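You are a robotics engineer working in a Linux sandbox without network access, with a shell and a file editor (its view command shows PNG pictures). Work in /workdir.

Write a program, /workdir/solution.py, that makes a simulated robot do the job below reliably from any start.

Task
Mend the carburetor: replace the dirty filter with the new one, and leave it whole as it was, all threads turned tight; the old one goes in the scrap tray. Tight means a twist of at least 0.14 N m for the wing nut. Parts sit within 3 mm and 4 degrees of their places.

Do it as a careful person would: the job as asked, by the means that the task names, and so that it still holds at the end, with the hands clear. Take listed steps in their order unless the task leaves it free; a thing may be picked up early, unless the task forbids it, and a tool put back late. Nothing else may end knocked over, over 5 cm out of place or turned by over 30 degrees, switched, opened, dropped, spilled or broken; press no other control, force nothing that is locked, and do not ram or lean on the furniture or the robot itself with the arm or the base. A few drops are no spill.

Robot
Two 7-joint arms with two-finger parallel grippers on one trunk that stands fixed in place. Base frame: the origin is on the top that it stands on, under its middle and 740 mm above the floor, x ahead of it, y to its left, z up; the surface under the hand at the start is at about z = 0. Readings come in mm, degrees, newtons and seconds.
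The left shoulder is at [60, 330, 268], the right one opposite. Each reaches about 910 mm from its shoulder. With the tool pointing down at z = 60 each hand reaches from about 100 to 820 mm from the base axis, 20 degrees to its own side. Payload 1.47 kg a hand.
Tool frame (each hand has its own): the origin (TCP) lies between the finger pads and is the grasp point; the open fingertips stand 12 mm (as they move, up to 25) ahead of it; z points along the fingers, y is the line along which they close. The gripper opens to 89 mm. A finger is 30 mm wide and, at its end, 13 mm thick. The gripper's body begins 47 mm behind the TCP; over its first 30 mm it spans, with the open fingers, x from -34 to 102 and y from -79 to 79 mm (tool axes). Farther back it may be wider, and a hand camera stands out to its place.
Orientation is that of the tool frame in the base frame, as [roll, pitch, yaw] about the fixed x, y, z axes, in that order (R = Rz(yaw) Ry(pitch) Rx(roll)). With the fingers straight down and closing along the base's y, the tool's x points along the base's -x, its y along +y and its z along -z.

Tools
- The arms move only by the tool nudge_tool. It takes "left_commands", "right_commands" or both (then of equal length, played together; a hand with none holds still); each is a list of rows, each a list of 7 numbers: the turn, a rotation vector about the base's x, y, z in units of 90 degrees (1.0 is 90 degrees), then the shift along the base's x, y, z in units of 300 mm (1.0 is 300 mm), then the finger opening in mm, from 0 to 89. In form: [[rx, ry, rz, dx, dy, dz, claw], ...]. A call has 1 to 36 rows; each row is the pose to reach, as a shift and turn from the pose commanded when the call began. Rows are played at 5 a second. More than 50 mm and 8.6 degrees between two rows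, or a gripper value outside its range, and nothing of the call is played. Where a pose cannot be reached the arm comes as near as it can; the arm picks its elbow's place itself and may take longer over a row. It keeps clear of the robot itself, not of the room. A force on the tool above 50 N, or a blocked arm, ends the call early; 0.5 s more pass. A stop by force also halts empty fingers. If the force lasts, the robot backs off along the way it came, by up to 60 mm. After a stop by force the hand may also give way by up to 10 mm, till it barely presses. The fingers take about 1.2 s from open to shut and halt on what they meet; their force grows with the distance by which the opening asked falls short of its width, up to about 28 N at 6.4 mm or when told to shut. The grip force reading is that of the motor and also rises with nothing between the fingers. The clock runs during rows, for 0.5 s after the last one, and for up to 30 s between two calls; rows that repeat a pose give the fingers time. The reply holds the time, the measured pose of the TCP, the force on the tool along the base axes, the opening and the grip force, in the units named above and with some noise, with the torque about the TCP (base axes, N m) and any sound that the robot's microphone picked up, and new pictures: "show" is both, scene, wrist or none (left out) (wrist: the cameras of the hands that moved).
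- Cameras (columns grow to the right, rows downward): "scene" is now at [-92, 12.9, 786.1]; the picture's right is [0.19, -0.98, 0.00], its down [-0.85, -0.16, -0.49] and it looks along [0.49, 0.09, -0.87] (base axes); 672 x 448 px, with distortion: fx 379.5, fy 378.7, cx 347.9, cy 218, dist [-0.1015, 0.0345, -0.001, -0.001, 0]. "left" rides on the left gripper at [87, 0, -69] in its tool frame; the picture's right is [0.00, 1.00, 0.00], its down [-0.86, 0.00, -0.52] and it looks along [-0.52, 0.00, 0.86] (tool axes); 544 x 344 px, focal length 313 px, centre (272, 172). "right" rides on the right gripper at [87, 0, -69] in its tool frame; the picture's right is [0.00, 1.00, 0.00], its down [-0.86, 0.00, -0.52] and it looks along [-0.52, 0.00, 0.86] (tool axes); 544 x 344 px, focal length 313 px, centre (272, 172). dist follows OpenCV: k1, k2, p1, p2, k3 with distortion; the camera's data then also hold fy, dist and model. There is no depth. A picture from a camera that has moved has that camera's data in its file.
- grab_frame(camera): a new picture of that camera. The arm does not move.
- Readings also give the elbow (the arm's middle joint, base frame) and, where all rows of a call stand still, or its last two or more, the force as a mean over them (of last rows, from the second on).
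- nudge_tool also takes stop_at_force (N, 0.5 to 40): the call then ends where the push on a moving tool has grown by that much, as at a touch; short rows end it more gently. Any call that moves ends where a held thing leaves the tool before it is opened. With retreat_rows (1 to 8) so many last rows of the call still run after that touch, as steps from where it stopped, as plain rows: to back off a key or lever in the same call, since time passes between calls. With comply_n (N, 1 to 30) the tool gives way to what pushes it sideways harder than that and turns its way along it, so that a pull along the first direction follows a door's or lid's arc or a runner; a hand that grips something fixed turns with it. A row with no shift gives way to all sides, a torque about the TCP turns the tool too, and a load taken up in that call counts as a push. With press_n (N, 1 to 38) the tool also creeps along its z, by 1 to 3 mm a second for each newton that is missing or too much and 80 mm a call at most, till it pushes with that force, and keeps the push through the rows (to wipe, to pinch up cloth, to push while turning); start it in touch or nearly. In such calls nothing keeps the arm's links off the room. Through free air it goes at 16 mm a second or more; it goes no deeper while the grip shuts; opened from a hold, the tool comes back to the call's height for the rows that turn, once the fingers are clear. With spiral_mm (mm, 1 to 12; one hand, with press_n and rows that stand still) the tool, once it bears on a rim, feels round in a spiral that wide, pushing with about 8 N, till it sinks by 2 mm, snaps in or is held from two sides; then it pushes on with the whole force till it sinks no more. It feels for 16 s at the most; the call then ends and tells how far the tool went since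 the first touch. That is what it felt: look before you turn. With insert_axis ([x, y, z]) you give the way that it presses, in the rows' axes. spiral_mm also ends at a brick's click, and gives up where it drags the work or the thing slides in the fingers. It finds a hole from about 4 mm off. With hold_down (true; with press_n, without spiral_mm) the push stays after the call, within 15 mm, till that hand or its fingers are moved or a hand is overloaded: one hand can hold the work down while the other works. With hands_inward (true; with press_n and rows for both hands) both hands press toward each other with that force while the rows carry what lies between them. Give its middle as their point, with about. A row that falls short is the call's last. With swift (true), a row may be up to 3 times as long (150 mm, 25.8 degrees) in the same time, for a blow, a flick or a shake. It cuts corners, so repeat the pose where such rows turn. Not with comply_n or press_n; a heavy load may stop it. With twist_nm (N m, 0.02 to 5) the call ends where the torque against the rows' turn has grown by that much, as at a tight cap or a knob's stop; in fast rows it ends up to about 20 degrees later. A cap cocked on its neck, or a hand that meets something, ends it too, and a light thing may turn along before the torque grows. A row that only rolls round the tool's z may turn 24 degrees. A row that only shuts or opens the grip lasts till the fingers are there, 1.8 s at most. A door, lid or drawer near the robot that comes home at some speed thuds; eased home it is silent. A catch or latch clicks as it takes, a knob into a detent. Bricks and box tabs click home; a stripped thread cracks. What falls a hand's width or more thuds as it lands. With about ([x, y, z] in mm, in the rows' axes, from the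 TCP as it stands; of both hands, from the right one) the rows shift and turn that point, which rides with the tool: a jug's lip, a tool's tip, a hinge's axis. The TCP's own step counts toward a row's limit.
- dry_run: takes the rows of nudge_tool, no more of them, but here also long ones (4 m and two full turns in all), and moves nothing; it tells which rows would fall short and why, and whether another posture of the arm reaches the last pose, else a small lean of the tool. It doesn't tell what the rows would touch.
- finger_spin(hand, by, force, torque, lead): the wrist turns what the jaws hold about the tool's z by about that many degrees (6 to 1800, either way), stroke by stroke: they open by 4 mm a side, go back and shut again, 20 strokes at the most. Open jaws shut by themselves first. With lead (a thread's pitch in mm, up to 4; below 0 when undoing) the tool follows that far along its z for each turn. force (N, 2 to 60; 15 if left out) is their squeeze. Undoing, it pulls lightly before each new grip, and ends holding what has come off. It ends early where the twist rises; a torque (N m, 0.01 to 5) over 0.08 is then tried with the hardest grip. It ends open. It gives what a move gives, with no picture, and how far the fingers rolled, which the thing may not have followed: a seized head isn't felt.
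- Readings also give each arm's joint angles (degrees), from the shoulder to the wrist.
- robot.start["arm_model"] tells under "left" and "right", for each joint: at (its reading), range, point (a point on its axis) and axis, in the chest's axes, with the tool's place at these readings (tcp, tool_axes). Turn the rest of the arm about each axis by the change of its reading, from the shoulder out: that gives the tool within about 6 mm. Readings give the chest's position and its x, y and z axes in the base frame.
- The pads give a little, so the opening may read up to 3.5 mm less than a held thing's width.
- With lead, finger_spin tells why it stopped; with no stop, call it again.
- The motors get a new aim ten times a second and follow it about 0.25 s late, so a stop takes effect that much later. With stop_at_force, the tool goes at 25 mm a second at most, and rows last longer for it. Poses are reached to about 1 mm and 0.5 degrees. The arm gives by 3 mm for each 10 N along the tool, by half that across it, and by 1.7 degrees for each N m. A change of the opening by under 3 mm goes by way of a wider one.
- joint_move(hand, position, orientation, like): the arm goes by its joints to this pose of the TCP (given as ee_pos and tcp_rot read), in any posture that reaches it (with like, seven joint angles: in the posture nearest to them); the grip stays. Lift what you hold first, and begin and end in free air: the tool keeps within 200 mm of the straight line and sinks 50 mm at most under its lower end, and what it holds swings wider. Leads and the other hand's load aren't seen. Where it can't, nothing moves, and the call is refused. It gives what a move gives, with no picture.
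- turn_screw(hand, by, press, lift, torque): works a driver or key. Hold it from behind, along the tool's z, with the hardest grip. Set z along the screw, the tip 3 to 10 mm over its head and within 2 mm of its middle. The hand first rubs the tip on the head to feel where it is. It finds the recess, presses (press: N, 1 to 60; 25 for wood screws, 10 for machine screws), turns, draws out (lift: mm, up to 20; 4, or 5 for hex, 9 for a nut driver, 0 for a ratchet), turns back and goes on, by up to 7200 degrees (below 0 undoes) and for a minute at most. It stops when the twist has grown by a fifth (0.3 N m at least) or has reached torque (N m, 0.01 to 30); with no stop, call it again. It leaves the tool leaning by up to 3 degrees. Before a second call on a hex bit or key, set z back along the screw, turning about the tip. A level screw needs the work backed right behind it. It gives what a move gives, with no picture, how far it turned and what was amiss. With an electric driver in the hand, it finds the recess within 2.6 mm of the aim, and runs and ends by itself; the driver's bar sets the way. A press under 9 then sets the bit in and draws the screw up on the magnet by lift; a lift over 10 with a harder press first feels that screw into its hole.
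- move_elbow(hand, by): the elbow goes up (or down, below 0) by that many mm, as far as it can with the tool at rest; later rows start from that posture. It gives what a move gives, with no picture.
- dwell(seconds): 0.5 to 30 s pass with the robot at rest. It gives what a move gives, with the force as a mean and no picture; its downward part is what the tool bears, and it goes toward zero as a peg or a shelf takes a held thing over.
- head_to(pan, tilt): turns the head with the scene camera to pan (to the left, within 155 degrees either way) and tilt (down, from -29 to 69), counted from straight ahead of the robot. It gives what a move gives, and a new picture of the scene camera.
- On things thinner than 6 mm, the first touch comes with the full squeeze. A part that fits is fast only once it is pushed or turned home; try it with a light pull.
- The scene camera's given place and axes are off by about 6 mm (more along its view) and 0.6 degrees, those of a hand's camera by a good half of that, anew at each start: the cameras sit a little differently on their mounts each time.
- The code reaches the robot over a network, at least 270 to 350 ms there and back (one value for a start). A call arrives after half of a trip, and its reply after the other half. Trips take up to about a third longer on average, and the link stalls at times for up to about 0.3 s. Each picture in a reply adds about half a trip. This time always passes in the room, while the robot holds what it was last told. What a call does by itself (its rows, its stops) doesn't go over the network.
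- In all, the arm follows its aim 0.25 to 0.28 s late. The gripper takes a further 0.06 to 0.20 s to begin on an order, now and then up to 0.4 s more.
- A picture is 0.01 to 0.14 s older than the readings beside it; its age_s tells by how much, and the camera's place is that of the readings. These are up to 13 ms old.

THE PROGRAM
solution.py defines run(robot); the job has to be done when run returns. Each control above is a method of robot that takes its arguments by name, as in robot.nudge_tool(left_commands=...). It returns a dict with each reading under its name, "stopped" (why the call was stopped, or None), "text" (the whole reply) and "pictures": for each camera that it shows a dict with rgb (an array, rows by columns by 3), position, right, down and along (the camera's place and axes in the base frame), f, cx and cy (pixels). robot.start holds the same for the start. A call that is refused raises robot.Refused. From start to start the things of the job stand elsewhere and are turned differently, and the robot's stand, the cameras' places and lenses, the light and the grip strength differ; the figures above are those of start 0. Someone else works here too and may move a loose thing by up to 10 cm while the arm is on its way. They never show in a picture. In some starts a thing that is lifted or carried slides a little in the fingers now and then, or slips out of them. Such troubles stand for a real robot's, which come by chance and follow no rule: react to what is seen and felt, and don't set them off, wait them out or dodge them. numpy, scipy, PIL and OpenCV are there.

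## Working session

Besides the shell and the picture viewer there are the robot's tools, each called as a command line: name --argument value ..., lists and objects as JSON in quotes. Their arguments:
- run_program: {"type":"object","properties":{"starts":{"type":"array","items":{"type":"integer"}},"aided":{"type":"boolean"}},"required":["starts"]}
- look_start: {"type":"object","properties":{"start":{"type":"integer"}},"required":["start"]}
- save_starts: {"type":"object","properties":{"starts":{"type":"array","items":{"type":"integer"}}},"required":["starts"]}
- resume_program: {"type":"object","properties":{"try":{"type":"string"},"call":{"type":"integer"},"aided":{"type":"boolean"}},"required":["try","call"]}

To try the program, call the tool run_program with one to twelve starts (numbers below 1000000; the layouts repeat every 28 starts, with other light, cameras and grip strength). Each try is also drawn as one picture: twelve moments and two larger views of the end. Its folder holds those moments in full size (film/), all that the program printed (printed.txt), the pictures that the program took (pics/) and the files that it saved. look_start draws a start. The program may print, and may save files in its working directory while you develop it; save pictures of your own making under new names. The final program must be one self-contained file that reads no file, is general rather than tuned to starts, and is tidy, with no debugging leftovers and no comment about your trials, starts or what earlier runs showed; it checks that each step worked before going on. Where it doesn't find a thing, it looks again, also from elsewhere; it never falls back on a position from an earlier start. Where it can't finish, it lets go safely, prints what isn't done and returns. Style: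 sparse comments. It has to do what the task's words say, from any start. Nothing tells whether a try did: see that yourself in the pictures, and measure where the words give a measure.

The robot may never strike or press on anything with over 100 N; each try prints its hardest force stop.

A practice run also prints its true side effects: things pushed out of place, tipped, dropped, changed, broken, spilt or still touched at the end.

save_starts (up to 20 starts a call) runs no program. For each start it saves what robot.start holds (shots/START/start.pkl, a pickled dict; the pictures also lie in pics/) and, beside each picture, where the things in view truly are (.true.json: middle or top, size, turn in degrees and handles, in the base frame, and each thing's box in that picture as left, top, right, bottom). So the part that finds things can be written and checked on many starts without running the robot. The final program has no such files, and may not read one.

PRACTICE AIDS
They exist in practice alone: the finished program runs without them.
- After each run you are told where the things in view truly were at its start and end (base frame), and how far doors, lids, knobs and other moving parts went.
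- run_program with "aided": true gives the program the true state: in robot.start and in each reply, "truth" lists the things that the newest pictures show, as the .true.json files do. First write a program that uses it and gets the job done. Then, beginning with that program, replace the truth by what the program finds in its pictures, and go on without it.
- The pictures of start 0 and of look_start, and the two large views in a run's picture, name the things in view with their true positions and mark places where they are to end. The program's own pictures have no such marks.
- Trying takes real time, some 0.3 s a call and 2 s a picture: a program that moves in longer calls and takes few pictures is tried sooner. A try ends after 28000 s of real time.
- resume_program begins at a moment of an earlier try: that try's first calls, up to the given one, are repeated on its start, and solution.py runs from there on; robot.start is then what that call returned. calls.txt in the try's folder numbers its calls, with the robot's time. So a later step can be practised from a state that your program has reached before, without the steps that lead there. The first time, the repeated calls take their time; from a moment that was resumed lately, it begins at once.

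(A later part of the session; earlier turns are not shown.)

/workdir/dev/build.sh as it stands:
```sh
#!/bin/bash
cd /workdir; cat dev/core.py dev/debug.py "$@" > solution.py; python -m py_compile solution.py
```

```bash
cd /workdir; sed -n 820,1190p dev/core.py; cat dev/debug.py
```

```text
            hand.park()
        else:
            raise Stuck('the carburetor and its wing nut are not to be found')
        self.lid.pos, self.old.pos = self.stud + LID_SEAT * UP, self.stud + PAN * UP
        self.head_mount[:3] = view.axes @ (self.lid.pos - rough.pos)
        view.remount(self.head_mount)
        self.bare(view)
        for part in (self.new, self.tray):
            fit = self.level_fits([view], part, self.stud, 450, [0])[0]
            if fit.good():
                part.pos, part.turn = fit.pos, fit.turn
        if self.new.pos is None:
            self.find(self.new, [hand])

    # ---- picking and placing

    def best_grip(self, part, hands, grips):
        return self.choose([(g.cost + 800 * (hand not in hands), hand, part.pos + part.turn @ g.point,
                             part.turn @ g.axes, g.opening, g) for hand in self.hands for g in grips], part)

    def pick(self, part, hands, grips):
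        for _ in range(4):
            best = self.best_grip(part, hands, grips)
            if best is None:
                raise Stuck(f'the {part.name} is out of reach')
            _, hand, pos, axes, _, grip = best
            self.use(hand).claw = grip.opening
            hand.travel(pos - 55 * axes[:, 2], axes)
            if self.track(part) < 4:
                break
        else:
            raise Slipped(f'the {part.name} does not keep still')
        pos, axes = part.pos + part.turn @ grip.point, part.turn @ grip.axes
        hand.travel(pos - 40 * axes[:, 2], axes)
        if hand.touch(pos, 6) and norm(hand.pos - pos) > 3:
            raise Slipped(f'the fingers met something above the {part.name}')
        if hand.pinch(grip.width) < -4:
            raise Slipped(f'missed the {part.name}')
        part.pos = part.pos + hand.axes[:, 1] * ((hand.pos - pos) @ hand.axes[:, 1])
        hand.hold(part)
        hand.go(hand.aim - 15 * hand.axes[:, 2], step=5)

    def over(self, goal, yaw):
        """The hand's pose that stands the held part level at the goal."""
        axes = attitude(yaw, NONE)
        tilt = lean_of((axes @ self.hand.twist)[:, 2])
        if norm(tilt) > 2.5:
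            axes = turned(-tilt) @ axes
        return goal - axes @ self.hand.offset, axes

    def carry(self, goal, above, rolls=range(-165, 166, 3), look=True):
        """Bring the held part to a height above the goal. Tells the yaw it is held at."""
        hand, part = self.hand, self.hand.held
        options = []
        for yaw in hand.mid_yaw(goal) + np.array(rolls):
            pos, axes = self.over(goal, yaw)
            as_it_was = abs(heading((axes @ hand.twist)[:, 0])) if part is self.lid else 0
            options.append((as_it_was, hand, pos, axes, hand.width + 20, yaw))
        best = options[0] if len(options) == 1 else self.choose(options, part)
        if best is None:
            self.taken.append(goal)
            raise Slipped(f'no room to set the {part.name} down')
        yaw = best[-1]
        pos, axes = self.over(goal, yaw)
        hand.travel(pos * FLAT + TRAVEL * UP, axes)
        if look:
            self.check_hold()
        if above is not None:
            hand.travel(*self.over(goal + above * UP, yaw))
        return yaw

    def lower(self, goal, yaw, force=4):
        """Set the held part down by feel. Tells how far above the goal it touched."""
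        hand = self.hand
        pos, axes = self.over(goal, yaw)
        hand.travel(pos * FLAT + hand.aim[2] * UP, axes)
        if not (hand.aim[2] > pos[2] + 10 and hand.touch(pos + 7 * UP, force + 1)):
            if not hand.touch(pos - 10 * UP, force, 1.5):
                raise Slipped(f'the {hand.held.name} touched nothing')
        return hand.pos[2] - pos[2]

    def release(self):
        hand = self.hand
        hand.open(max(hand.width + 22, 48 if hand.held is self.nut else 0))
        hand.go(hand.aim - 45 * hand.axes[:, 2], step=20)

    def set_aside(self, look=True, **options):
        spot = self.free_spot(self.hand.held)
        if self.lower(spot, self.carry(spot, 55, look=look, **options)) > 12 and look:
            self.taken.append(spot)
            raise Slipped('the spot is taken')
        self.release()

    def seat(self, height, above):
        goal = self.stud + height * UP
        yaw = self.carry(goal, above)
        self.check_hold()
        self.lower(goal, yaw, 5)
        self.release()

    def scrap(self):
        rim = [np.vstack([circle(r, z)[[i - 1, i]] for r in (56, 84) for z in (-2, 52)]) for i in range(24)]
        for _ in range(3):
            goal = self.tray.pos + TRAY_FLOOR * UP
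            yaw = self.carry(goal, None)
            if self.track(self.tray, 15, [self.old.pos + piece @ self.old.turn.T for piece in rim]) < 15:
                break
        self.hand.travel(*self.over(goal + 45 * UP, yaw))
        self.lower(goal, yaw)
        self.release()

    def recover(self):
        """After a mishap: put down what is still held, and lift the empty hand clear."""
        hand = self.hand
        for attempt in range(4):
            try:
                if hand.held and hand.width > hand.claw + 3:
                    hand.rise()
                    self.set_aside(look=attempt == 0)
                else:
                    hand.open(max(hand.width + 22, 48))
                hand.rise()
                return
            except Slipped:
                pass
        raise Stuck('the hand cannot get clear')

    def take(self, part, hands):
        """Get the part into one of these hands, or else make that easier for the next attempt."""
        if part is self.nut and (part.tilt > 20 or not self.best_grip(part, hands, part.grips)):
            self.tidy_nut()
            return False
        self.pick(part, hands, part.grips)
        if self.hand not in hands:
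            self.set_aside()
        return self.hand in hands

    def bring(self, part, hands, place, done):
        for _ in range(8):
            try:
                self.find(part, hands)
                if done(part):
                    return
                if self.take(part, hands):
                    place()
            except Slipped as mishap:
                print(f'Trying again: {mishap}.')
                self.recover()
        raise Stuck(f'the {part.name} will not go to its place')

    def is_aside(self, part):
        return part.pos[2] < 12 and part.tilt < 5 and norm(part.pos - self.stud) > 110 + part.radius

    def is_scrapped(self, part):
        return np.abs((part.pos - self.tray.pos) @ self.tray.turn)[:2].max() < 40 and part.pos[2] < 10 and part.tilt < 5

    def is_seated(self, part, height):
        return norm(part.pos * FLAT - self.stud) < 2.3 and abs(part.pos[2] - height) < 1.8 and part.tilt < 2

    # ---- the wing nut

    def nut_on_stud(self, views, height):
        yaws, heights = (a.ravel() for a in np.meshgrid(np.arange(0, 180, 3), height + np.arange(-3, 4)))
        fit = locate(views, self.nut, self.stud + np.outer(heights, UP), rz(yaws),
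                     freedom([0.5 * LEVEL[0], 0.5 * LEVEL[1], UP], [4 * UP]), 3)[0]
        if fit.good(0.45):
            self.nut.pos, self.nut.turn = fit.pos, fit.turn
        return fit.good(0.45)

    def low_grip(self, spot, yaw, lean, width, cost):
        """A grip on the nut with the fingertips at this spot, just clear of what it rests on."""
        nut, axes = self.nut, attitude(yaw, lean * unit(yaw + 90))
        tips = spot * FLAT + (max(nut.lowest(nut.pos, nut.turn), 0) + 1.5 + 15 * abs(axes[2, 0])) * UP
        point = tips + 15 * axes[2, 0] * axes[:, 0] * FLAT - fingertip(width) * axes[:, 2]
        return Grip((point - nut.pos) @ nut.turn, nut.turn.T @ axes, width, 56, cost)

    def tidy_nut(self):
        """Move a nut that leans or lies in a tight spot. Tip a lying one by its wing tips toward its base."""
        nut = self.nut
        along, tilt, angle = heading(nut.turn[:, 2]), nut.tilt, 0
        tips = nut.pos + 14 * nut.turn[:, 2]
        grips = [self.low_grip(tips + 8 * unit(along), along + 180, 0, 36, 0), self.low_grip(tips, along, 0, 36, 400)]
        if tilt > 70 and self.best_grip(nut, self.hands, grips):
            self.pick(nut, [self.right], grips)
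            camera_on_top = self.hand.axes[:, 0] @ unit(along) > 0
            angle = 62 if camera_on_top and tilt < 105 else max(tilt - 90, 0)
        else:
            outline = nut.edges[:, :3] @ nut.turn.T
            self.pick(nut, [self.right], [
                self.low_grip(nut.pos + 7 * nut.turn[:, 2], yaw, lean, 14.5, 30 * np.ptp(outline @ unit(yaw + 90)))
                for yaw in heading(nut.turn[:, 1]) + np.arange(0, 360, 15) for lean in (0, -20, 25, 45)])
            angle = tilt * (tilt <= 70)
        # A stand-in pose: setting it down level tips the nut back by that angle.
        nut.pos = nut.pos * FLAT + nut.lowest(nut.pos, nut.turn) * UP
        nut.turn = turned(angle * unit(along + 90))
        self.hand.hold(nut)
        self.set_aside(look=False, rolls=np.r_[-125:-69:5, 70:126:5] if angle > 55 else range(-165, 166, 5))

    def grip_nut(self, way):
        """Take the nut by its hub, square to the wings, with room to turn it this way. Tells how much room."""
        hand, nut = self.right, self.nut
        mid = hand.mid_yaw(self.stud)
        yaw = near(heading(nut.turn[:, 0]), mid - 72 * way, 180)
        pos = self.stud + (nut.pos[2] + NUT_GRIP) * UP
        if norm(hand.aim - pos) > 8:
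            hand.claw = NUT_OPENING
            hand.travel(pos + 25 * UP, attitude(yaw, NONE))
            if hand.touch(pos, 6):
                raise Slipped('the fingers met the wing nut')
        else:
            hand.open(NUT_OPENING)
            hand.go(pos, yaw, NONE, swing=22)
        if abs(hand.pinch(14.5)) > 3:
            raise Slipped('missed the wing nut')
        return 162 - way * (yaw - mid)

    def turn_nut(self, by, slack=0, **options):
        hand, nut = self.right, self.nut
        yaw, z = hand.yaw, nut.pos[2]
        stopped = hand.move(self.stud + (z + NUT_GRIP + by * PITCH / 360) * UP, yaw + by, **options)
        done = near(hand.yaw, yaw + by / 2) - yaw - slack
        nut.pos, nut.turn = self.stud + (z + done * PITCH / 360) * UP, rz(yaw + done)
        return stopped

    def nut_holds(self):
        hand = self.right
        start = hand.aim
        if not all(hand.touch(start + 8 * UP, 3.5, 1) for _ in range(3)):       # coming free also gives a jolt
            return False
        hand.go(start)
        return True

    def undo_nut(self):
        hand, nut = self.right, self.nut
        for stroke in range(30):
            slack = 17 if stroke == 0 else 0        # a tight hub slips until the wings meet the pads
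            if self.turn_nut(min(self.grip_nut(1), 180 + slack), slack, swing=20):
                raise Slipped('the wing nut did not turn')
            if nut.pos[2] > STUD_TOP - 3 and not self.nut_holds():
                nut.pos = hand.pos - NUT_GRIP * UP
                hand.hold(nut)
                return
        raise Slipped('the wing nut did not come off')

    def start_thread(self):
        hand, nut = self.right, self.nut
        top = self.stud + (STUD_TOP - 0.5) * UP
        for _ in range(3):
            yaw = self.carry(top, 8, [120])
            self.check_hold()
            for _ in range(3):
                # The picture gives the line of sight to the nut, the touch its place on that line.
                high = self.lower(top, yaw, 3)
                sight = hand.offset - 9 * UP - CAMERA
                hand.offset = hand.offset + sight * high / sight[2]
                if abs(high) < 2:
                    break
                hand.go(hand.aim + 4 * UP)
            else:
                raise Slipped('the wing nut does not find the stud')
            axis = hand.aim + attitude(hand.yaw, hand.lean) @ hand.offset
            hand.move(axis, hand.yaw - 270, rz(-270) @ hand.lean, pivot=hand.offset, press_n=3)
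            if self.nut_holds():
                hand.open(NUT_OPENING)
                return
        raise Slipped('the thread does not catch')

    def tighten(self):
        """Run the nut down until the twist rises, then go on in small steps until it bears the full torque."""
        hand = self.right
        for _ in range(30):
            near_seat = self.nut.pos[2] < NUT_SEAT + 1.3
            if not self.turn_nut(-min(self.grip_nut(-1), 180), swing=6 if near_seat else 15, twist_nm=0.15):
                continue
            if hand.yaw - hand.mid_yaw(self.stud) < -95:
                self.grip_nut(-1)
            for _ in range(22):
                self.turn_nut(-3)
                if hand.torque > TIGHT:
                    return True
        return False

    def see_nut(self, height):
        """Let go of the nut and measure it on the stud."""
        hand = self.right
        hand.open(70)
        hand.go(self.stud + (height + 50) * UP, lean=NONE)
        return self.nut_on_stud([hand.look()], height)

    def take_nut_off(self):
        hand, nut = self.right, self.nut
        for _ in range(4):
            try:
                self.undo_nut()
                self.set_aside()
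                break
            except Slipped as mishap:
                print(f'Trying again: {mishap}.')
                threaded = hand.held is None
                self.recover()
                if not (threaded and self.see_nut(nut.pos[2])):
                    break
        self.bring(nut, self.hands, self.set_aside, self.is_aside)

    def put_nut_on(self):
        nut = self.nut
        for _ in range(8):
            try:
                self.find(nut, [self.right])
                if nut.pos[2] < NUT_SEAT - 5 or norm(nut.pos * FLAT - self.stud) > 3:
                    if not self.take(nut, [self.right]):
                        continue
                    self.start_thread()
                    if not self.see_nut(STUD_TOP - 2):
                        raise Slipped('the wing nut is not on the stud')
                tight = self.tighten()
                if tight and self.see_nut(NUT_SEAT) and nut.pos[2] < NUT_SEAT + 1.5:
                    return
                self.take_nut_off()
            except Slipped as mishap:
                print(f'Trying again: {mishap}.')
                self.recover()
        raise Stuck('the wing nut will not tighten on its seat')

    # ---- the steps

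    def take_lid_off(self):
        self.bring(self.lid, [self.right], self.set_aside, self.is_aside)

    def scrap_old_filter(self):
        hand = self.use(self.left)
        mid = hand.mid_yaw(self.stud)
        self.calibrate(hand, self.old, [(mid + 90, 300), (mid, 245), (mid - 90, 300)], True)
        self.find(self.tray, [hand])
        self.bring(self.old, [hand], self.scrap, self.is_scrapped)

    def fit_new_filter(self):
        self.bring(self.new, [self.right], lambda: self.seat(PAN, 18), lambda part: self.is_seated(part, PAN))

    def put_lid_on(self):
        self.bring(self.lid, [self.right], lambda: self.seat(LID_SEAT, 45), lambda part: self.is_seated(part, LID_SEAT))

    def stand_clear(self):
        hand = self.hand
        if hand.held or hand.width < 40:
            try:
                self.recover()
            except Stuck:
                hand.touch(hand.aim * FLAT, 4)
                self.release()
        hand.park()


def run(robot):
    job = Job(robot)
    steps = [('find the carburetor', job.survey), ('take the wing nut off', job.take_nut_off),
             ('take the lid off', job.take_lid_off), ('scrap the dirty filter', job.scrap_old_filter),
             ('fit the new filter', job.fit_new_filter), ('put the lid on', job.put_lid_on),
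             ('tighten the wing nut', job.put_nut_on)]
    try:
        while steps:
            steps[0][1]()
            steps.pop(0)
    except (Stuck, Slipped, robot.Refused) as reason:
        print(f'Stopped: {reason}. Not done: {", ".join(name for name, _ in steps)}.')
    try:
        job.stand_clear()
    except (Stuck, Slipped, robot.Refused) as reason:
        print(f'The hands are not clear: {reason}.')


# ======== practice overlay ========
import pickle, time, functools
np.set_printoptions(precision=1, suppress=True, linewidth=200)
_LOG = open('log.txt', 'w'); _print = print
def print(*a):
    _print(*a, file=_LOG, flush=True)
    if str(a[0]).startswith(('Trying', 'Stopped', 'The hands')): _print(*a)
DBG = dict(n=0, truth={}, t=0, last=None)
NAMES = {'lid': 'air cleaner top', 'scrap tray': 'air scrap'}
def true_pose(part):
    t = DBG['truth'].get(NAMES.get(part.name, part.name))
    if not t: return ''
    if 'centre' not in t: return f"TRUE err {part.pos - np.array(t['top']) * FLAT}" if part.pos is not None else ''
    mid = part.pos + part.turn[:, 2] * part.height / 2 if part.pos is not None else NONE
    return f"TRUE {t['centre']} yaw {t['yaw']} tilt {t['tilt']} err {mid - t['centre']}"
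class Spy:
    def __init__(s, robot): s._r = robot; s.start = robot.start; s.Refused = robot.Refused
    def __getattr__(s, name):
        fn = getattr(s._r, name)
        def call(**kw):
            r = fn(**kw)
            DBG['truth'] = {t['name']: t for t in r.get('truth') or []}
            if name in ('grab_frame', 'head_to'):
                cam = kw.get('camera', 'scene'); l = DBG['last'] or s.start
                d = dict(r['pictures'][cam], cam=cam, truth=r.get('truth'))
                if cam != 'scene':
                    h = getattr(DBG['job'], cam); d.update(p=h.pos, R=h.axes, width=h.width, mount=h.mount)
                pickle.dump(d, open(f"{DBG['n']:03d}_{cam}.pkl", 'wb')); print('  pic', DBG['n'], cam); DBG['n'] += 1
            else:
                DBG['last'] = r
                side = kw.get('hand') or ('left' if 'left_commands' in kw else 'right')
                rows = kw.get(side + '_commands', [])
                opts = {k: v for k, v in kw.items() if not k.endswith('commands') and k not in ('hand', 'position', 'orientation', 'like')}
                j = np.round(r[side + '_joint angles']).astype(int)
                h = getattr(DBG['job'], side)
                ax = Rotation.from_euler('xyz', r[side + '_tcp_rot'], degrees=True).as_matrix(); yaw, lean = yaw_and_lean(ax, h.mid_yaw(np.array(r[side + '_ee_pos'])))
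                print('  .', side[0], name[:5], len(rows), opts or '', r[side + '_ee_pos'], f'a{yaw:.0f} l{norm(lean):.0f} w', r[side + '_gripper_width'], 'F', np.array(r.get(side + '_mean force', r[side + '_force'])), 'Mz', r[side + '_moment'][2], 'j3', j[2], 'j7', j[6], 'el', round(r[side + '_elbow'][0]), 't', r['t'])
                if r[side + '_elbow'][0] < -90: print('  !! ELBOW', r[side + '_elbow'])
                std = ('t:', 'left_', 'right_', 'chest', 'head', 'right joints', 'left joints', 'pictures', 'stops so far', 'hardest press')
                for l in r['text'].split('\n'):
                    if not l.startswith(std): print('     >>', l[:170])
            return r
        return call
def _wrap(name):
    fn = getattr(Job, name)
    def w(self, *a, **k):
        parts = [x for x in a if isinstance(x, Part)] or ([self.hand.held] if self.hand.held else []) or ([self.nut] if 'nut' in name else [])
        t0 = time.time()
        try: out = fn(self, *a, **k)
        except Exception as e:
            print(f'{name} RAISED {e!r}'); raise
        txt = ''
        if isinstance(out, list) and out and isinstance(out[0], Fit):
            txt = ' | '.join(f'{f.pos} t{norm(lean_of(f.turn[:, 2])):.0f} e{f.edges:.2f} c{f.colour:.2f} s{f.seen:.2f} sc{f.score:.2f}' for f in out[:3])
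            print(' ', name, parts[0].name if parts else '', txt, f'{time.time() - t0:.1f}s'); return out
        if parts:
            p = parts[0]; f = DBG.get('fit')
            txt = f'{p.name} {p.pos} yaw {heading(p.turn[:, 0]):.0f} tilt {p.tilt:.1f} ' + (f'e{f.edges:.2f} c{f.colour:.2f} s{f.seen:.2f} ' if f else '') + true_pose(p)
        if name == 'check_hold': txt += f' off {self.hand.offset}'
        if name == 'calibrate': txt = f'{a[0].side} mount {np.round(a[0].mount, 2).tolist()} stud {np.round(self.stud, 2).tolist()}'
        print(name, '' if out is None or isinstance(out, (list, View)) else (out if isinstance(out, (bool, np.bool_)) else np.round(out, 1)), txt)
        return out
    setattr(Job, name, w)
for _n in 'search find settle track check_hold calibrate nut_on_stud free_spot lower nut_holds tighten recover'.split(): _wrap(_n)
_travel = Hand.travel
def _travel2(self, to, axes):
    joints, start, n = self.joints, (self.aim, self.yaw, self.lean), 0
    for end, arc in self.legs(to, axes):
        for pos, yaw, lean in self.path(start, end, arc=arc) + [end] * 2: joints, elbow, gap = self.arm.follow(joints, pos, attitude(yaw, lean)); n += 1
        start = end
    st = self.strain(to, axes)
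    _travel(self, to, axes)
    if n > 8: print(f'   pred {st:.0f} el {elbow[0]:.0f} vs {DBG["last"][self.side + "_elbow"][0]:.0f} dq', np.round(joints - self.joints).astype(int))
Hand.travel = _travel2
_locate = locate
def locate(*a, **k):
    out = _locate(*a, **k); DBG['fit'] = out[0]; return out
_init = Job.__init__
def _init2(self, robot): DBG['job'] = self; _init(self, robot)
Job.__init__ = _init2
_run = run
def run(robot): _run(Spy(robot))
```

```bash
cd /workdir; bash dev/build.sh; awk 'length>120' dev/core.py | wc -l; df -h /workdir | tail -1
```

```text
0
/dev/vda        252G  2.9G   79G   4% /
```

run_program --starts '[82,83,84,85,86,87,88,89,90,91,92,93]' --aided true

```text
start 82: the program ran to its end; ended at 637 s after 287 calls; force stops 0; side effects: none; picture: runs/032_start82/film.png
truly, at the start (base frame, mm): new filter middle [133.0, -163.0, 25.0], turned -102.0 degrees; air cleaner top middle [300.0, 30.0, 159.0], turned 90.0 degrees; wing nut middle [300.0, 30.0, 184.0], turned 90.0 degrees; dirty filter middle [300.0, 30.0, 123.0], turned 90.0 degrees; air scrap top [280.0, 310.0, 4.0], turned 90.0 degrees; scrap tray middle [280.0, 310.0, 18.0], turned 90.0 degrees
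truly, at the end (base frame, mm): new filter middle [300.0, 30.0, 123.0], turned -111.0 degrees; air cleaner top middle [301.0, 30.0, 158.0], turned 86.0 degrees; wing nut middle [300.0, 30.0, 183.0], turned -130.0 degrees; dirty filter middle [279.0, 308.0, 29.0], turned -1.0 degrees; air scrap top [280.0, 310.0, 4.0], turned 90.0 degrees
Trying again: the lid slipped out.

start 83: the program ran to its end; ended at 645 s after 304 calls; force stops 0; side effects: none; picture: runs/032_start83/film.png
truly, at the start (base frame, mm): new filter middle [392.0, -186.0, 25.0], turned -178.0 degrees; air cleaner top middle [300.0, 80.0, 159.0], turned 90.0 degrees; wing nut middle [300.0, 80.0, 184.0], turned 90.0 degrees; dirty filter middle [300.0, 80.0, 123.0], turned 90.0 degrees; air scrap top [280.0, 360.0, 4.0], turned 90.0 degrees; scrap tray middle [280.0, 360.0, 18.0], turned 90.0 degrees
truly, at the end (base frame, mm): new filter middle [300.0, 80.0, 123.0], turned 179.0 degrees; air cleaner top middle [300.0, 81.0, 158.0], turned 89.0 degrees; wing nut middle [300.0, 80.0, 183.0], turned -128.0 degrees; dirty filter middle [278.0, 359.0, 29.0], turned -18.0 degrees; air scrap top [280.0, 360.0, 4.0], turned 90.0 degrees; scrap tray middle [280.0, 360.0, 18.0], turned 90.0 degrees
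Trying again: the new filter slipped out.

start 84: the program ran to its end; ended at 607 s after 277 calls; force stops 0; side effects: none; picture: runs/032_start84/film.png
truly, at the start (base frame, mm): new filter middle [353.0, -87.0, 25.0], turned -36.0 degrees; air cleaner top middle [300.0, 80.0, 159.0], turned 90.0 degrees; wing nut middle [300.0, 80.0, 184.0], turned 90.0 degrees; dirty filter middle [300.0, 80.0, 123.0], turned 90.0 degrees; air scrap top [280.0, 360.0, 4.0], turned 90.0 degrees
truly, at the end (base frame, mm): new filter middle [300.0, 79.0, 123.0], turned -37.0 degrees; air cleaner top middle [301.0, 79.0, 158.0], turned 89.0 degrees; wing nut middle [300.0, 80.0, 183.0], turned -128.0 degrees; dirty filter middle [278.0, 360.0, 29.0], turned 68.0 degrees; air scrap top [280.0, 360.0, 4.0], turned 90.0 degrees; scrap tray middle [280.0, 360.0, 18.0], turned 90.0 degrees

start 85: the program ran to its end; ended at 612 s after 278 calls; force stops 0; side effects: none; picture: runs/032_start85/film.png
truly, at the start (base frame, mm): new filter middle [249.0, -228.0, 25.0], turned -10.0 degrees; air cleaner top middle [300.0, 30.0, 159.0], turned 90.0 degrees; wing nut middle [300.0, 30.0, 184.0], turned 90.0 degrees; dirty filter middle [300.0, 30.0, 123.0], turned 90.0 degrees; air scrap top [280.0, 310.0, 4.0], turned 90.0 degrees
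truly, at the end (base frame, mm): new filter middle [301.0, 30.0, 123.0], turned -10.0 degrees; air cleaner top middle [301.0, 30.0, 158.0], turned 89.0 degrees; wing nut middle [300.0, 30.0, 183.0], turned -126.0 degrees; dirty filter middle [280.0, 307.0, 29.0], turned 88.0 degrees; air scrap top [280.0, 310.0, 4.0], turned 90.0 degrees

start 86: the program ran to its end; ended at 609 s after 279 calls; force stops 0; side effects: none; picture: runs/032_start86/film.png
truly, at the start (base frame, mm): new filter middle [201.0, -141.0, 25.0], turned 35.0 degrees; air cleaner top middle [300.0, 130.0, 159.0], turned 90.0 degrees; wing nut middle [300.0, 130.0, 184.0], turned 90.0 degrees; dirty filter middle [300.0, 130.0, 123.0], turned 90.0 degrees; scrap tray middle [280.0, 410.0, 18.0], turned 90.0 degrees
truly, at the end (base frame, mm): new filter middle [300.0, 130.0, 123.0], turned 34.0 degrees; air cleaner top middle [301.0, 129.0, 158.0], turned 89.0 degrees; wing nut middle [300.0, 130.0, 183.0], turned -123.0 degrees; dirty filter middle [280.0, 409.0, 29.0], turned 102.0 degrees; air scrap top [280.0, 410.0, 4.0], turned 90.0 degrees; scrap tray middle [280.0, 410.0, 18.0], turned 90.0 degrees

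start 87: the program ran to its end; ended at 611 s after 268 calls; force stops 0; side effects: none; picture: runs/032_start87/film.png
truly, at the start (base frame, mm): new filter middle [292.0, -227.0, 25.0], turned -101.0 degrees; air cleaner top middle [300.0, 30.0, 159.0], turned 90.0 degrees; wing nut middle [300.0, 30.0, 184.0], turned 90.0 degrees; dirty filter middle [300.0, 30.0, 123.0], turned 90.0 degrees; air scrap top [280.0, 310.0, 4.0], turned 90.0 degrees; scrap tray middle [280.0, 310.0, 18.0], turned 90.0 degrees
truly, at the end (base frame, mm): new filter middle [300.0, 30.0, 123.0], turned -103.0 degrees; air cleaner top middle [300.0, 29.0, 158.0], turned 88.0 degrees; wing nut middle [300.0, 30.0, 183.0], turned -121.0 degrees; dirty filter middle [278.0, 309.0, 29.0], turned 75.0 degrees; air scrap top [280.0, 310.0, 4.0], turned 90.0 degrees
Trying again: the wing nut slipped out.

start 88: the program ran to its end; ended at 608 s after 286 calls; force stops 0; side effects: none; picture: runs/032_start88/film.png
truly, at the start (base frame, mm): new filter middle [285.0, -148.0, 25.0], turned 154.0 degrees; air cleaner top middle [300.0, 30.0, 159.0], turned 90.0 degrees; wing nut middle [300.0, 30.0, 184.0], turned 90.0 degrees; dirty filter middle [300.0, 30.0, 123.0], turned 90.0 degrees; air scrap top [280.0, 310.0, 4.0], turned 90.0 degrees
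truly, at the end (base frame, mm): new filter middle [299.0, 30.0, 123.0], turned 154.0 degrees; air cleaner top middle [300.0, 30.0, 158.0], turned 88.0 degrees; wing nut middle [300.0, 30.0, 183.0], turned -134.0 degrees; dirty filter middle [279.0, 309.0, 29.0], turned 90.0 degrees; air scrap top [280.0, 310.0, 4.0], turned 90.0 degrees

start 89: the program ran to its end; ended at 604 s after 272 calls; force stops 0; side effects: none; picture: runs/032_start89/film.png
truly, at the start (base frame, mm): new filter middle [282.0, -168.0, 25.0], turned 86.0 degrees; air cleaner top middle [300.0, 30.0, 159.0], turned 90.0 degrees; wing nut middle [300.0, 30.0, 184.0], turned 90.0 degrees; dirty filter middle [300.0, 30.0, 123.0], turned 90.0 degrees; air scrap top [280.0, 310.0, 4.0], turned 90.0 degrees; scrap tray middle [280.0, 310.0, 18.0], turned 90.0 degrees
truly, at the end (base frame, mm): new filter middle [301.0, 31.0, 123.0], turned 84.0 degrees; air cleaner top middle [301.0, 30.0, 158.0], turned 89.0 degrees; wing nut middle [300.0, 30.0, 183.0], turned -129.0 degrees; dirty filter middle [278.0, 310.0, 29.0], turned 0.0 degrees; air scrap top [280.0, 310.0, 4.0], turned 90.0 degrees

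start 90: the program ran to its end; ended at 604 s after 272 calls; force stops 0; side effects: none; picture: runs/032_start90/film.png
truly, at the start (base frame, mm): new filter middle [216.0, -120.0, 25.0], turned 53.0 degrees; air cleaner top middle [300.0, 130.0, 159.0], turned 90.0 degrees; wing nut middle [300.0, 130.0, 184.0], turned 90.0 degrees; dirty filter middle [300.0, 130.0, 123.0], turned 90.0 degrees; air scrap top [280.0, 410.0, 4.0], turned 90.0 degrees; scrap tray middle [280.0, 410.0, 18.0], turned 90.0 degrees
truly, at the end (base frame, mm): new filter middle [301.0, 130.0, 123.0], turned 51.0 degrees; air cleaner top middle [301.0, 131.0, 158.0], turned 90.0 degrees; wing nut middle [300.0, 130.0, 183.0], turned -117.0 degrees; dirty filter middle [278.0, 411.0, 29.0], turned 99.0 degrees; air scrap top [280.0, 410.0, 4.0], turned 90.0 degrees; scrap tray middle [280.0, 410.0, 18.0], turned 90.0 degrees

start 91: the program ran to its end; ended at 638 s after 285 calls; force stops 0; side effects: none; picture: runs/032_start91/film.png
truly, at the start (base frame, mm): new filter middle [208.0, -161.0, 25.0], turned 51.0 degrees; air cleaner top middle [300.0, 130.0, 159.0], turned 90.0 degrees; wing nut middle [300.0, 130.0, 184.0], turned 90.0 degrees; dirty filter middle [300.0, 130.0, 123.0], turned 90.0 degrees; scrap tray middle [280.0, 410.0, 18.0], turned 90.0 degrees
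truly, at the end (base frame, mm): new filter middle [301.0, 130.0, 123.0], turned 50.0 degrees; air cleaner top middle [301.0, 131.0, 158.0], turned 90.0 degrees; wing nut middle [300.0, 130.0, 183.0], turned -120.0 degrees; dirty filter middle [279.0, 410.0, 29.0], turned 99.0 degrees; air scrap top [280.0, 410.0, 4.0], turned 90.0 degrees; scrap tray middle [280.0, 410.0, 18.0], turned 90.0 degrees
Trying again: missed the wing nut.

start 92: the program ran to its end; ended at 645 s after 289 calls; force stops 0; side effects: none; picture: runs/032_start92/film.png
truly, at the start (base frame, mm): new filter middle [302.0, -143.0, 25.0], turned 64.0 degrees; air cleaner top middle [300.0, 80.0, 159.0], turned 90.0 degrees; wing nut middle [300.0, 80.0, 184.0], turned 90.0 degrees; dirty filter middle [300.0, 80.0, 123.0], turned 90.0 degrees; air scrap top [280.0, 360.0, 4.0], turned 90.0 degrees
truly, at the end (base frame, mm): new filter middle [299.0, 80.0, 123.0], turned 66.0 degrees; air cleaner top middle [300.0, 80.0, 158.0], turned 85.0 degrees; wing nut middle [300.0, 80.0, 183.0], turned -128.0 degrees; dirty filter middle [278.0, 359.0, 29.0], turned 65.0 degrees; air scrap top [280.0, 360.0, 4.0], turned 90.0 degrees; scrap tray middle [280.0, 360.0, 18.0], turned 90.0 degrees
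Trying again: the lid slipped out.

start 93: the program ran to its end; ended at 648 s after 279 calls; force stops 0; side effects: none; picture: runs/032_start93/film.png
truly, at the start (base frame, mm): new filter middle [180.0, -174.0, 25.0], turned 90.0 degrees; air cleaner top middle [300.0, 130.0, 159.0], turned 90.0 degrees; wing nut middle [300.0, 130.0, 184.0], turned 90.0 degrees; dirty filter middle [300.0, 130.0, 123.0], turned 90.0 degrees; air scrap top [280.0, 410.0, 4.0], turned 90.0 degrees; scrap tray middle [280.0, 410.0, 18.0], turned 90.0 degrees
truly, at the end (base frame, mm): new filter middle [299.0, 129.0, 123.0], turned 89.0 degrees; air cleaner top middle [301.0, 130.0, 158.0], turned 90.0 degrees; wing nut middle [300.0, 130.0, 183.0], turned -125.0 degrees; dirty filter middle [279.0, 409.0, 29.0], turned 99.0 degrees; air scrap top [280.0, 410.0, 4.0], turned 90.0 degrees; scrap tray middle [280.0, 410.0, 18.0], turned 90.0 degrees
```

```bash
cd /workdir; grep -n -B25 -A25 'Trying' runs/032_start91/log.txt | cut -c1-220
```

```text
258-  . r nudge 9 {'stop_at_force': 6} [299.8, 130.1, 191.0] a-46 l0 w 42.9 F [ 0.5 -0.1 -1.3] Mz -0.02 j3 -4 j7 -73 el 106 t 377.8
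259-  . r nudge 13 {'stop_at_force': 5} [300.0, 130.4, 183.5] a-46 l0 w 42.9 F [-0.5 -0.3 -0.6] Mz -0.01 j3 -4 j7 -73 el 108 t 380.4
260-     >> stopped in row 9 (right hand): the force on the tool changed by as much as was asked; the commanded pose now lies on the row's line, as far along as the tool got
261-lower -0.0 lid [300.3 129.5 143. ] yaw -0 tilt 0.1 e0.86 c1.00 s0.72 TRUE [300.0, 130.0, 159.0] yaw 90.0 tilt 0 err [ 0.3 -0.5 -0.5]
262-  . r nudge 2  [300.1, 130.5, 183.5] a-46 l0 w 65.1 F [-0.  -0.1 -0.3] Mz -0.02 j3 -4 j7 -73 el 108 t 382.0
263-  . r nudge 4  [299.8, 130.3, 228.0] a-46 l0 w 65.1 F [0.6 0.6 1. ] Mz -0.04 j3 -3 j7 -72 el 109 t 383.7
264-  . r nudge 3  [315.8, 114.6, 259.1] a-45 l0 w 80.1 F [ 1.  -1.   0.1] Mz 0.0 j3 -4 j7 -75 el 102 t 385.3
265-  pic 32 right
266-  search lid [300.2 130.3 143. ] t0 e0.92 c1.00 s0.86 sc0.33 | [317.6 109.1   0. ] t0 e0.22 c1.00 s1.00 sc0.10 | [361.7  51.7   0. ] t0 e0.13 c1.00 s1.00 sc0.09 0.6s
267-settle True lid [300.3 130.2 142.6] yaw -0 tilt 0.3 e0.91 c1.00 s0.86 TRUE [301.0, 131.0, 159.0] yaw 90.0 tilt 0 err [-0.8 -0.8 -0.9]
268-find  lid [300.3 130.2 142.6] yaw -0 tilt 0.3 e0.91 c1.00 s0.86 TRUE [301.0, 131.0, 159.0] yaw 90.0 tilt 0 err [-0.8 -0.8 -0.9]
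269-  . r nudge 11  [357.3, -194.6, 260.2] a-45 l0 w 80.1 F [ 0.  -0.7  0.1] Mz 0.0 j3 -19 j7 -101 el -2 t 389.6
270-   pred 0 el -1 vs -2 dq [0 0 0 0 0 0 0]
271-  pic 33 right
272-  search wing nut [ 400.2 -237.2    0. ] t0 e0.70 c0.97 s1.00 sc0.17 | [ 400.3 -237.5    0. ] t0 e0.69 c0.97 s1.00 sc0.17 | [ 402.2 -234.8    5.7] t51 e0.60 c0.99 s1.00 sc0.13 1.1s
273-settle True wing nut [ 400.2 -237.2    0. ] yaw 91 tilt 0.0 e0.70 c0.97 s1.00 TRUE [401.0, -237.0, 10.0] yaw -90.0 tilt 0 err [-0.8 -0.2 -0.5]
274-find  wing nut [ 400.2 -237.2    0. ] yaw 91 tilt 0.0 e0.70 c0.97 s1.00 TRUE [401.0, -237.0, 10.0] yaw -90.0 tilt 0 err [-0.8 -0.2 -0.5]
275-  . r nudge 7  [400.5, -237.3, 259.8] a-89 l0 w 48.2 F [-0.1 -0.4  0.3] Mz -0.01 j3 -18 j7 -68 el 3 t 393.6
276-  . r nudge 7  [399.5, -237.5, 81.6] a-89 l0 w 48.2 F [-0.4 -0.9 -0.6] Mz -0.01 j3 -21 j7 -72 el 78 t 395.8
277-   pred 0 el 80 vs 78 dq [ 2  0 -2  0  0  0  0]
278-  pic 34 right
279-track 0.8 wing nut [ 401.  -237.3    0. ] yaw 89 tilt 0.0 e0.79 c1.00 s1.00 TRUE [401.0, -237.0, 10.0] yaw -90.0 tilt 0 err [ 0.  -0.3 -0.5]
280-  . r nudge 2  [400.9, -237.2, 66.7] a-90 l0 w 48.2 F [ 1.2  0.5 -0.1] Mz -0.04 j3 -21 j7 -72 el 92 t 397.8
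281-  . r nudge 9 {'stop_at_force': 6} [401.6, -237.1, 27.6] a-90 l0 w 48.2 F [ 0.2 -0.2  0.1] Mz -0.02 j3 -21 j7 -76 el 126 t 400.4
282-  . r nudge 2  [401.6, -237.1, 27.6] a-90 l0 w 4.9 F [ 0.  -0.2  0.1] Mz 0.03 j3 -21 j7 -76 el 126 t 402.5
283:Trying again: missed the wing nut.
284-  . r nudge 2  [401.2, -237.2, 27.5] a-90 l0 w 47.7 F [-0. -0. -0.] Mz -0.01 j3 -21 j7 -76 el 125 t 404.6
285-  . r nudge 8  [400.6, -237.3, 260.5] a-90 l0 w 47.7 F [ 0.6  0.8 -0.1] Mz -0.02 j3 -18 j7 -67 el 4 t 407.0
286-recover  
287-  . r nudge 3  [400.8, -176.8, 259.7] a-90 l0 w 79.9 F [ 0.2 -0.4  0.1] Mz 0.02 j3 -14 j7 -61 el 28 t 409.5
288-  pic 35 right
289-  search wing nut [ 430.2 -285.1    0. ] t0 e0.72 c1.00 s1.00 sc0.16 | [ 430.1 -285.     0. ] t0 e0.72 c1.00 s1.00 sc0.16 | [ 430.1 -285.1    0. ] t0 e0.72 c1.00 s1.00 sc0.15 1.4s
290-settle True wing nut [ 430.2 -285.1    0. ] yaw -88 tilt 0.0 e0.72 c1.00 s1.00 TRUE [431.0, -286.0, 10.0] yaw -86.0 tilt 0 err [-0.8  0.9 -0.5]
291-find  wing nut [ 430.2 -285.1    0. ] yaw -88 tilt 0.0 e0.72 c1.00 s1.00 TRUE [431.0, -286.0, 10.0] yaw -86.0 tilt 0 err [-0.8  0.9 -0.5]
292-  . r nudge 5  [430.8, -284.2, 259.7] a-88 l0 w 48.1 F [ 0.4  0.2 -0.8] Mz -0.01 j3 -25 j7 -77 el 19 t 413.8
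293-  . r nudge 7  [430.2, -285.7, 82.9] a-88 l0 w 48.1 F [ 1.4 -0.3  0.6] Mz -0.01 j3 -30 j7 -83 el 96 t 416.0
294-   pred 0 el 96 vs 96 dq [0 0 0 0 0 0 0]
295-  pic 36 right
296-track 1.1 wing nut [ 430.8 -285.9    0. ] yaw -87 tilt 0.0 e0.81 c1.00 s1.00 TRUE [431.0, -286.0, 10.0] yaw -86.0 tilt 0 err [-0.2  0.1 -0.5]
297-  . r nudge 2  [429.8, -285.8, 67.5] a-87 l0 w 48.1 F [ 0.2 -0.3  0. ] Mz 0.0 j3 -30 j7 -86 el 107 t 418.0
298-  . r nudge 10 {'stop_at_force': 6} [431.1, -286.0, 27.3] a-87 l0 w 48.1 F [ 0.3 -0.6  0.4] Mz 0.0 j3 -28 j7 -93 el 143 t 420.8
299-  . r nudge 2  [431.0, -286.0, 27.3] a-87 l0 w 14.1 F [ 0.   0.1 -0.1] Mz -0.02 j3 -28 j7 -93 el 143 t 422.8
300-  . r nudge 4  [431.1, -285.8, 42.5] a-87 l0 w 14.1 F [ 1.   0.3 -0.3] Mz 0.0 j3 -29 j7 -90 el 129 t 424.5
301-  . r nudge 8  [431.2, -286.2, 260.2] a-87 l0 w 14.1 F [-0.4 -1.  -1.4] Mz 0.0 j3 -25 j7 -78 el 20 t 427.0
302-  . r nudge 16  [300.1, 129.2, 259.6] a3 l0 w 14.1 F [-0.4  0.1 -0.2] Mz 0.04 j3 0 j7 -120 el 104 t 431.1
303-   pred 0 el 101 vs 104 dq [ 4  0 -4  0  0  0  0]
304-  pic 37 right
305-check_hold  wing nut [304.4 128.6 227.3] yaw 3 tilt 0.2 e0.75 c1.00 s1.00 TRUE [301.0, 129.0, 242.0] yaw 3.0 tilt 0 err [ 3.3 -0.4 -5.2] off [-4.4 -0.8 32.2]
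306-  . r nudge 3  [296.3, 130.5, 222.3] a3 l0 w 14.1 F [-0.1  0.1  0.1] Mz 0.04 j3 1 j7 -120 el 106 t 433.4
307-  pic 38 right
308-check_hold  wing nut [298.6 129.9 191.9] yaw 3 tilt 0.6 e0.71 c1.00 s1.00 TRUE [297.0, 130.0, 205.0] yaw 3.0 tilt 0 err [ 1.7 -0.1 -3.6] off [-2.3 -0.7 30.4]
```

```bash
cd /workdir; grep -n -B12 -A30 'Trying' runs/032_start87/log.txt | cut -c1-220; grep -l 'ELBOW\|leant' runs/032_*/log.txt; grep -h '>>' runs/032_*/log.txt | sed 's/[0-9.-]\+/N/g' | sort | uniq -c | sort -rn | head -20
```

```text
76-nut_holds True wing nut [300.9  29.5 180.5] yaw -91 tilt 0.0 e0.77 c0.98 s1.00 TRUE [300.0, 30.0, 191.0] yaw 89.0 tilt 0 err [ 0.9 -0.5 -1. ]
77-  . r nudge 2  [300.1, 31.8, 208.1] a-90 l0 w 47.8 F [ 0.2 -0.1 -0.2] Mz 0.0 j3 24 j7 -36 el 62 t 159.6
78-  . r nudge 10  [299.9, 30.2, 208.2] a-270 l0 w 47.8 F [-0.8  0.  -0.2] Mz -0.03 j3 35 j7 144 el 58 t 162.4
79-  . r nudge 2  [299.8, 30.1, 208.2] a-270 l0 w 14.3 F [-0.2 -0.  -0.1] Mz 0.02 j3 35 j7 143 el 58 t 164.9
80-  . r nudge 10  [300.4, 30.3, 208.2] a-90 l0 w 14.3 F [-2.8 -0.8 -1.3] Mz 0.01 j3 24 j7 -36 el 58 t 167.9
81-  . r nudge 9 {'stop_at_force': 3.5} [300.8, 30.9, 216.7] a-90 l0 w 14.3 F [ 0.2 -0.8 -0.1] Mz -0.03 j3 24 j7 -36 el 63 t 170.6
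82-nut_holds False wing nut [300.9  29.5 181.1] yaw -91 tilt 0.0 e0.77 c0.98 s1.00 TRUE [301.0, 31.0, 200.0] yaw -90.0 tilt 0 err [-0.1 -1.5 -9.4]
83-  pic 5 scene
84-free_spot [ 415. -130.    0.] wing nut [300.8  30.9 189.2] yaw -91 tilt 0.0 e0.77 c0.98 s1.00 TRUE [301.0, 31.0, 200.0] yaw -90.0 tilt 0 err [-0.2 -0.1 -1.3]
85-  . r nudge 3  [299.9, 30.6, 260.5] a-90 l1 w 14.3 F [-0.5 -0.1 -0.9] Mz 0.03 j3 23 j7 -37 el 49 t 173.2
86-  . r nudge 7  [416.7, -127.8, 260.4] a-99 l0 w 5.2 F [ 0.2  0.  -0.1] Mz -0.02 j3 9 j7 -53 el 45 t 175.5
87-     >> heard: thud
88:Trying again: the wing nut slipped out.
89-  . r nudge 2  [416.8, -127.8, 260.3] a-99 l0 w 47.5 F [-0.2  0.2 -0.3] Mz 0.0 j3 9 j7 -53 el 44 t 177.4
90-recover  wing nut [ 416.6 -127.9  232.9] yaw -100 tilt 0.4 e0.77 c0.98 s1.00 TRUE [420.0, -119.0, 10.0] yaw -100.0 tilt 0 err [ -3.4  -8.9 232.4]
91-  . r nudge 3  [431.4, -69.5, 258.1] a-105 l0 w 79.8 F [-0.7 -0.5  0. ] Mz -0.05 j3 13 j7 -41 el 82 t 179.1
92-  pic 6 right
93-  search wing nut [ 420.6 -118.5    0. ] t0 e0.71 c1.00 s1.00 sc0.16 | [ 420.6 -118.5   -0. ] t0 e0.72 c1.00 s1.00 sc0.16 | [392.7   5.  152. ] t0 e0.58 c0.99 s1.00 sc0.13 1.0s
94-settle True wing nut [ 420.6 -118.5    0. ] yaw 81 tilt 0.0 e0.71 c1.00 s1.00 TRUE [420.0, -119.0, 10.0] yaw -100.0 tilt 0 err [ 0.6  0.5 -0.5]
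95-find  wing nut [ 420.6 -118.5    0. ] yaw 81 tilt 0.0 e0.71 c1.00 s1.00 TRUE [420.0, -119.0, 10.0] yaw -100.0 tilt 0 err [ 0.6  0.5 -0.5]
96-  . r nudge 6  [292.4, 6.6, 259.7] a-105 l0 w 79.8 F [ 0.3 -0.1 -0.6] Mz 0.02 j3 23 j7 -24 el 27 t 183.0
97-  pic 7 right
98-  search lid [300.9  29.3 143. ] t0 e0.95 c1.00 s0.86 sc0.35 | [291.7   4.    0. ] t0 e0.20 c1.00 s1.00 sc0.11 | [259.  -60.7   0. ] t0 e0.13 c1.00 s1.00 sc0.09 0.2s
99-settle True lid [300.8  29.2 142.7] yaw -0 tilt 0.1 e0.95 c1.00 s0.86 TRUE [300.0, 30.0, 159.0] yaw 90.0 tilt 0 err [ 0.8 -0.7 -0.8]
100-find  lid [300.8  29.2 142.7] yaw -0 tilt 0.1 e0.95 c1.00 s0.86 TRUE [300.0, 30.0, 159.0] yaw 90.0 tilt 0 err [ 0.8 -0.7 -0.8]
101-  . r nudge 2  [299.0, 28.2, 237.7] a-105 l0 w 75.2 F [-0.2  0.8  0.8] Mz 0.0 j3 25 j7 -22 el 51 t 185.8
102-  pic 8 right
103-track 0.2 lid [300.8  29.4 142.7] yaw -0 tilt 0.1 e0.89 c1.00 s1.00 TRUE [300.0, 30.0, 159.0] yaw 90.0 tilt 0 err [ 0.8 -0.5 -0.8]
104-  . r nudge 2  [298.8, 29.9, 222.0] a-105 l0 w 75.2 F [0.9 0.4 0.5] Mz 0.01 j3 25 j7 -21 el 55 t 187.9
105-  . r nudge 9 {'stop_at_force': 6} [301.2, 28.8, 184.3] a-105 l0 w 75.2 F [ 0.5  0.2 -0.3] Mz 0.0 j3 25 j7 -21 el 69 t 190.6
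106-  . r nudge 2  [301.0, 29.6, 184.3] a-105 l0 w 46.6 F [-0.3 -0.2  0.5] Mz 0.03 j3 25 j7 -21 el 69 t 192.4
107-  . r nudge 4  [300.5, 29.1, 197.9] a-105 l0 w 46.6 F [ 0.1 -0.6 -2.2] Mz 0.01 j3 25 j7 -21 el 63 t 194.1
108-  pic 9 scene
109-free_spot [ 395. -430.    0.] lid [300.5  28.9 156.3] yaw -0 tilt 0.1 e0.89 c1.00 s1.00 TRUE [301.0, 29.0, 172.0] yaw 90.0 tilt 0 err [-0.5 -0.1 -0.2]
110-  . r nudge 3  [302.3, 29.3, 259.5] a-105 l0 w 46.6 F [-0.1  0.8 -1.9] Mz 0.0 j3 24 j7 -22 el 49 t 196.6
111-  . r nudge 17  [394.3, -428.8, 260.5] a-104 l0 w 46.6 F [ 0.   1.  -2.9] Mz -0.02 j3 -18 j7 -86 el -21 t 200.9
112-   pred 0 el -21 vs -21 dq [0 1 0 0 0 0 0]
113-  pic 10 right
114-check_hold  lid [ 395.4 -429.   218.8] yaw 1 tilt 0.2 e0.78 c1.00 s0.72 TRUE [395.0, -428.0, 235.0] yaw 91.0 tilt 0 err [ 0.4 -1.  -0.7] off [-0.3  0.9 41.7]
115-  . r nudge 6  [394.3, -429.9, 95.9] a-104 l0 w 46.6 F [-0.2 -0.1 -1.6] Mz 0.01 j3 -22 j7 -89 el 54 t 203.8
116-  . r nudge 11 {'stop_at_force': 5} [394.7, -430.1, 49.1] a-104 l0 w 46.6 F [ 0.  -0.5 -1.1] Mz -0.01 j3 -23 j7 -93 el 100 t 206.9
117-  . r nudge 13 {'stop_at_force': 4} [393.8, -430.2, 41.3] a-104 l0 w 46.6 F [ 0.2 -0.7 -2.3] Mz -0.03 j3 -23 j7 -94 el 107 t 209.5
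118-     >> stopped in row 8 (right hand): the force on the tool changed by as much as was asked; the commanded pose now lies on the row's line, as far along as the tool got
runs/032_start83/log.txt
    155      >> stopped in row N (right hand): the force on the tool changed by as much as was asked; the commanded pose now lies on the row's line, as far along as the tool got
     12      >> stopped in row N (right hand): the torque grew by the amount asked; the commanded pose is now the measured one
     12      >> stopped in row N (left hand): the force on the tool changed by as much as was asked; the commanded pose now lies on the row's line, as far along as the tool got
      4      >> heard: thud
      3      >> stopped in row N (right hand): the held thing left the tool; the commanded pose is now the measured one
```

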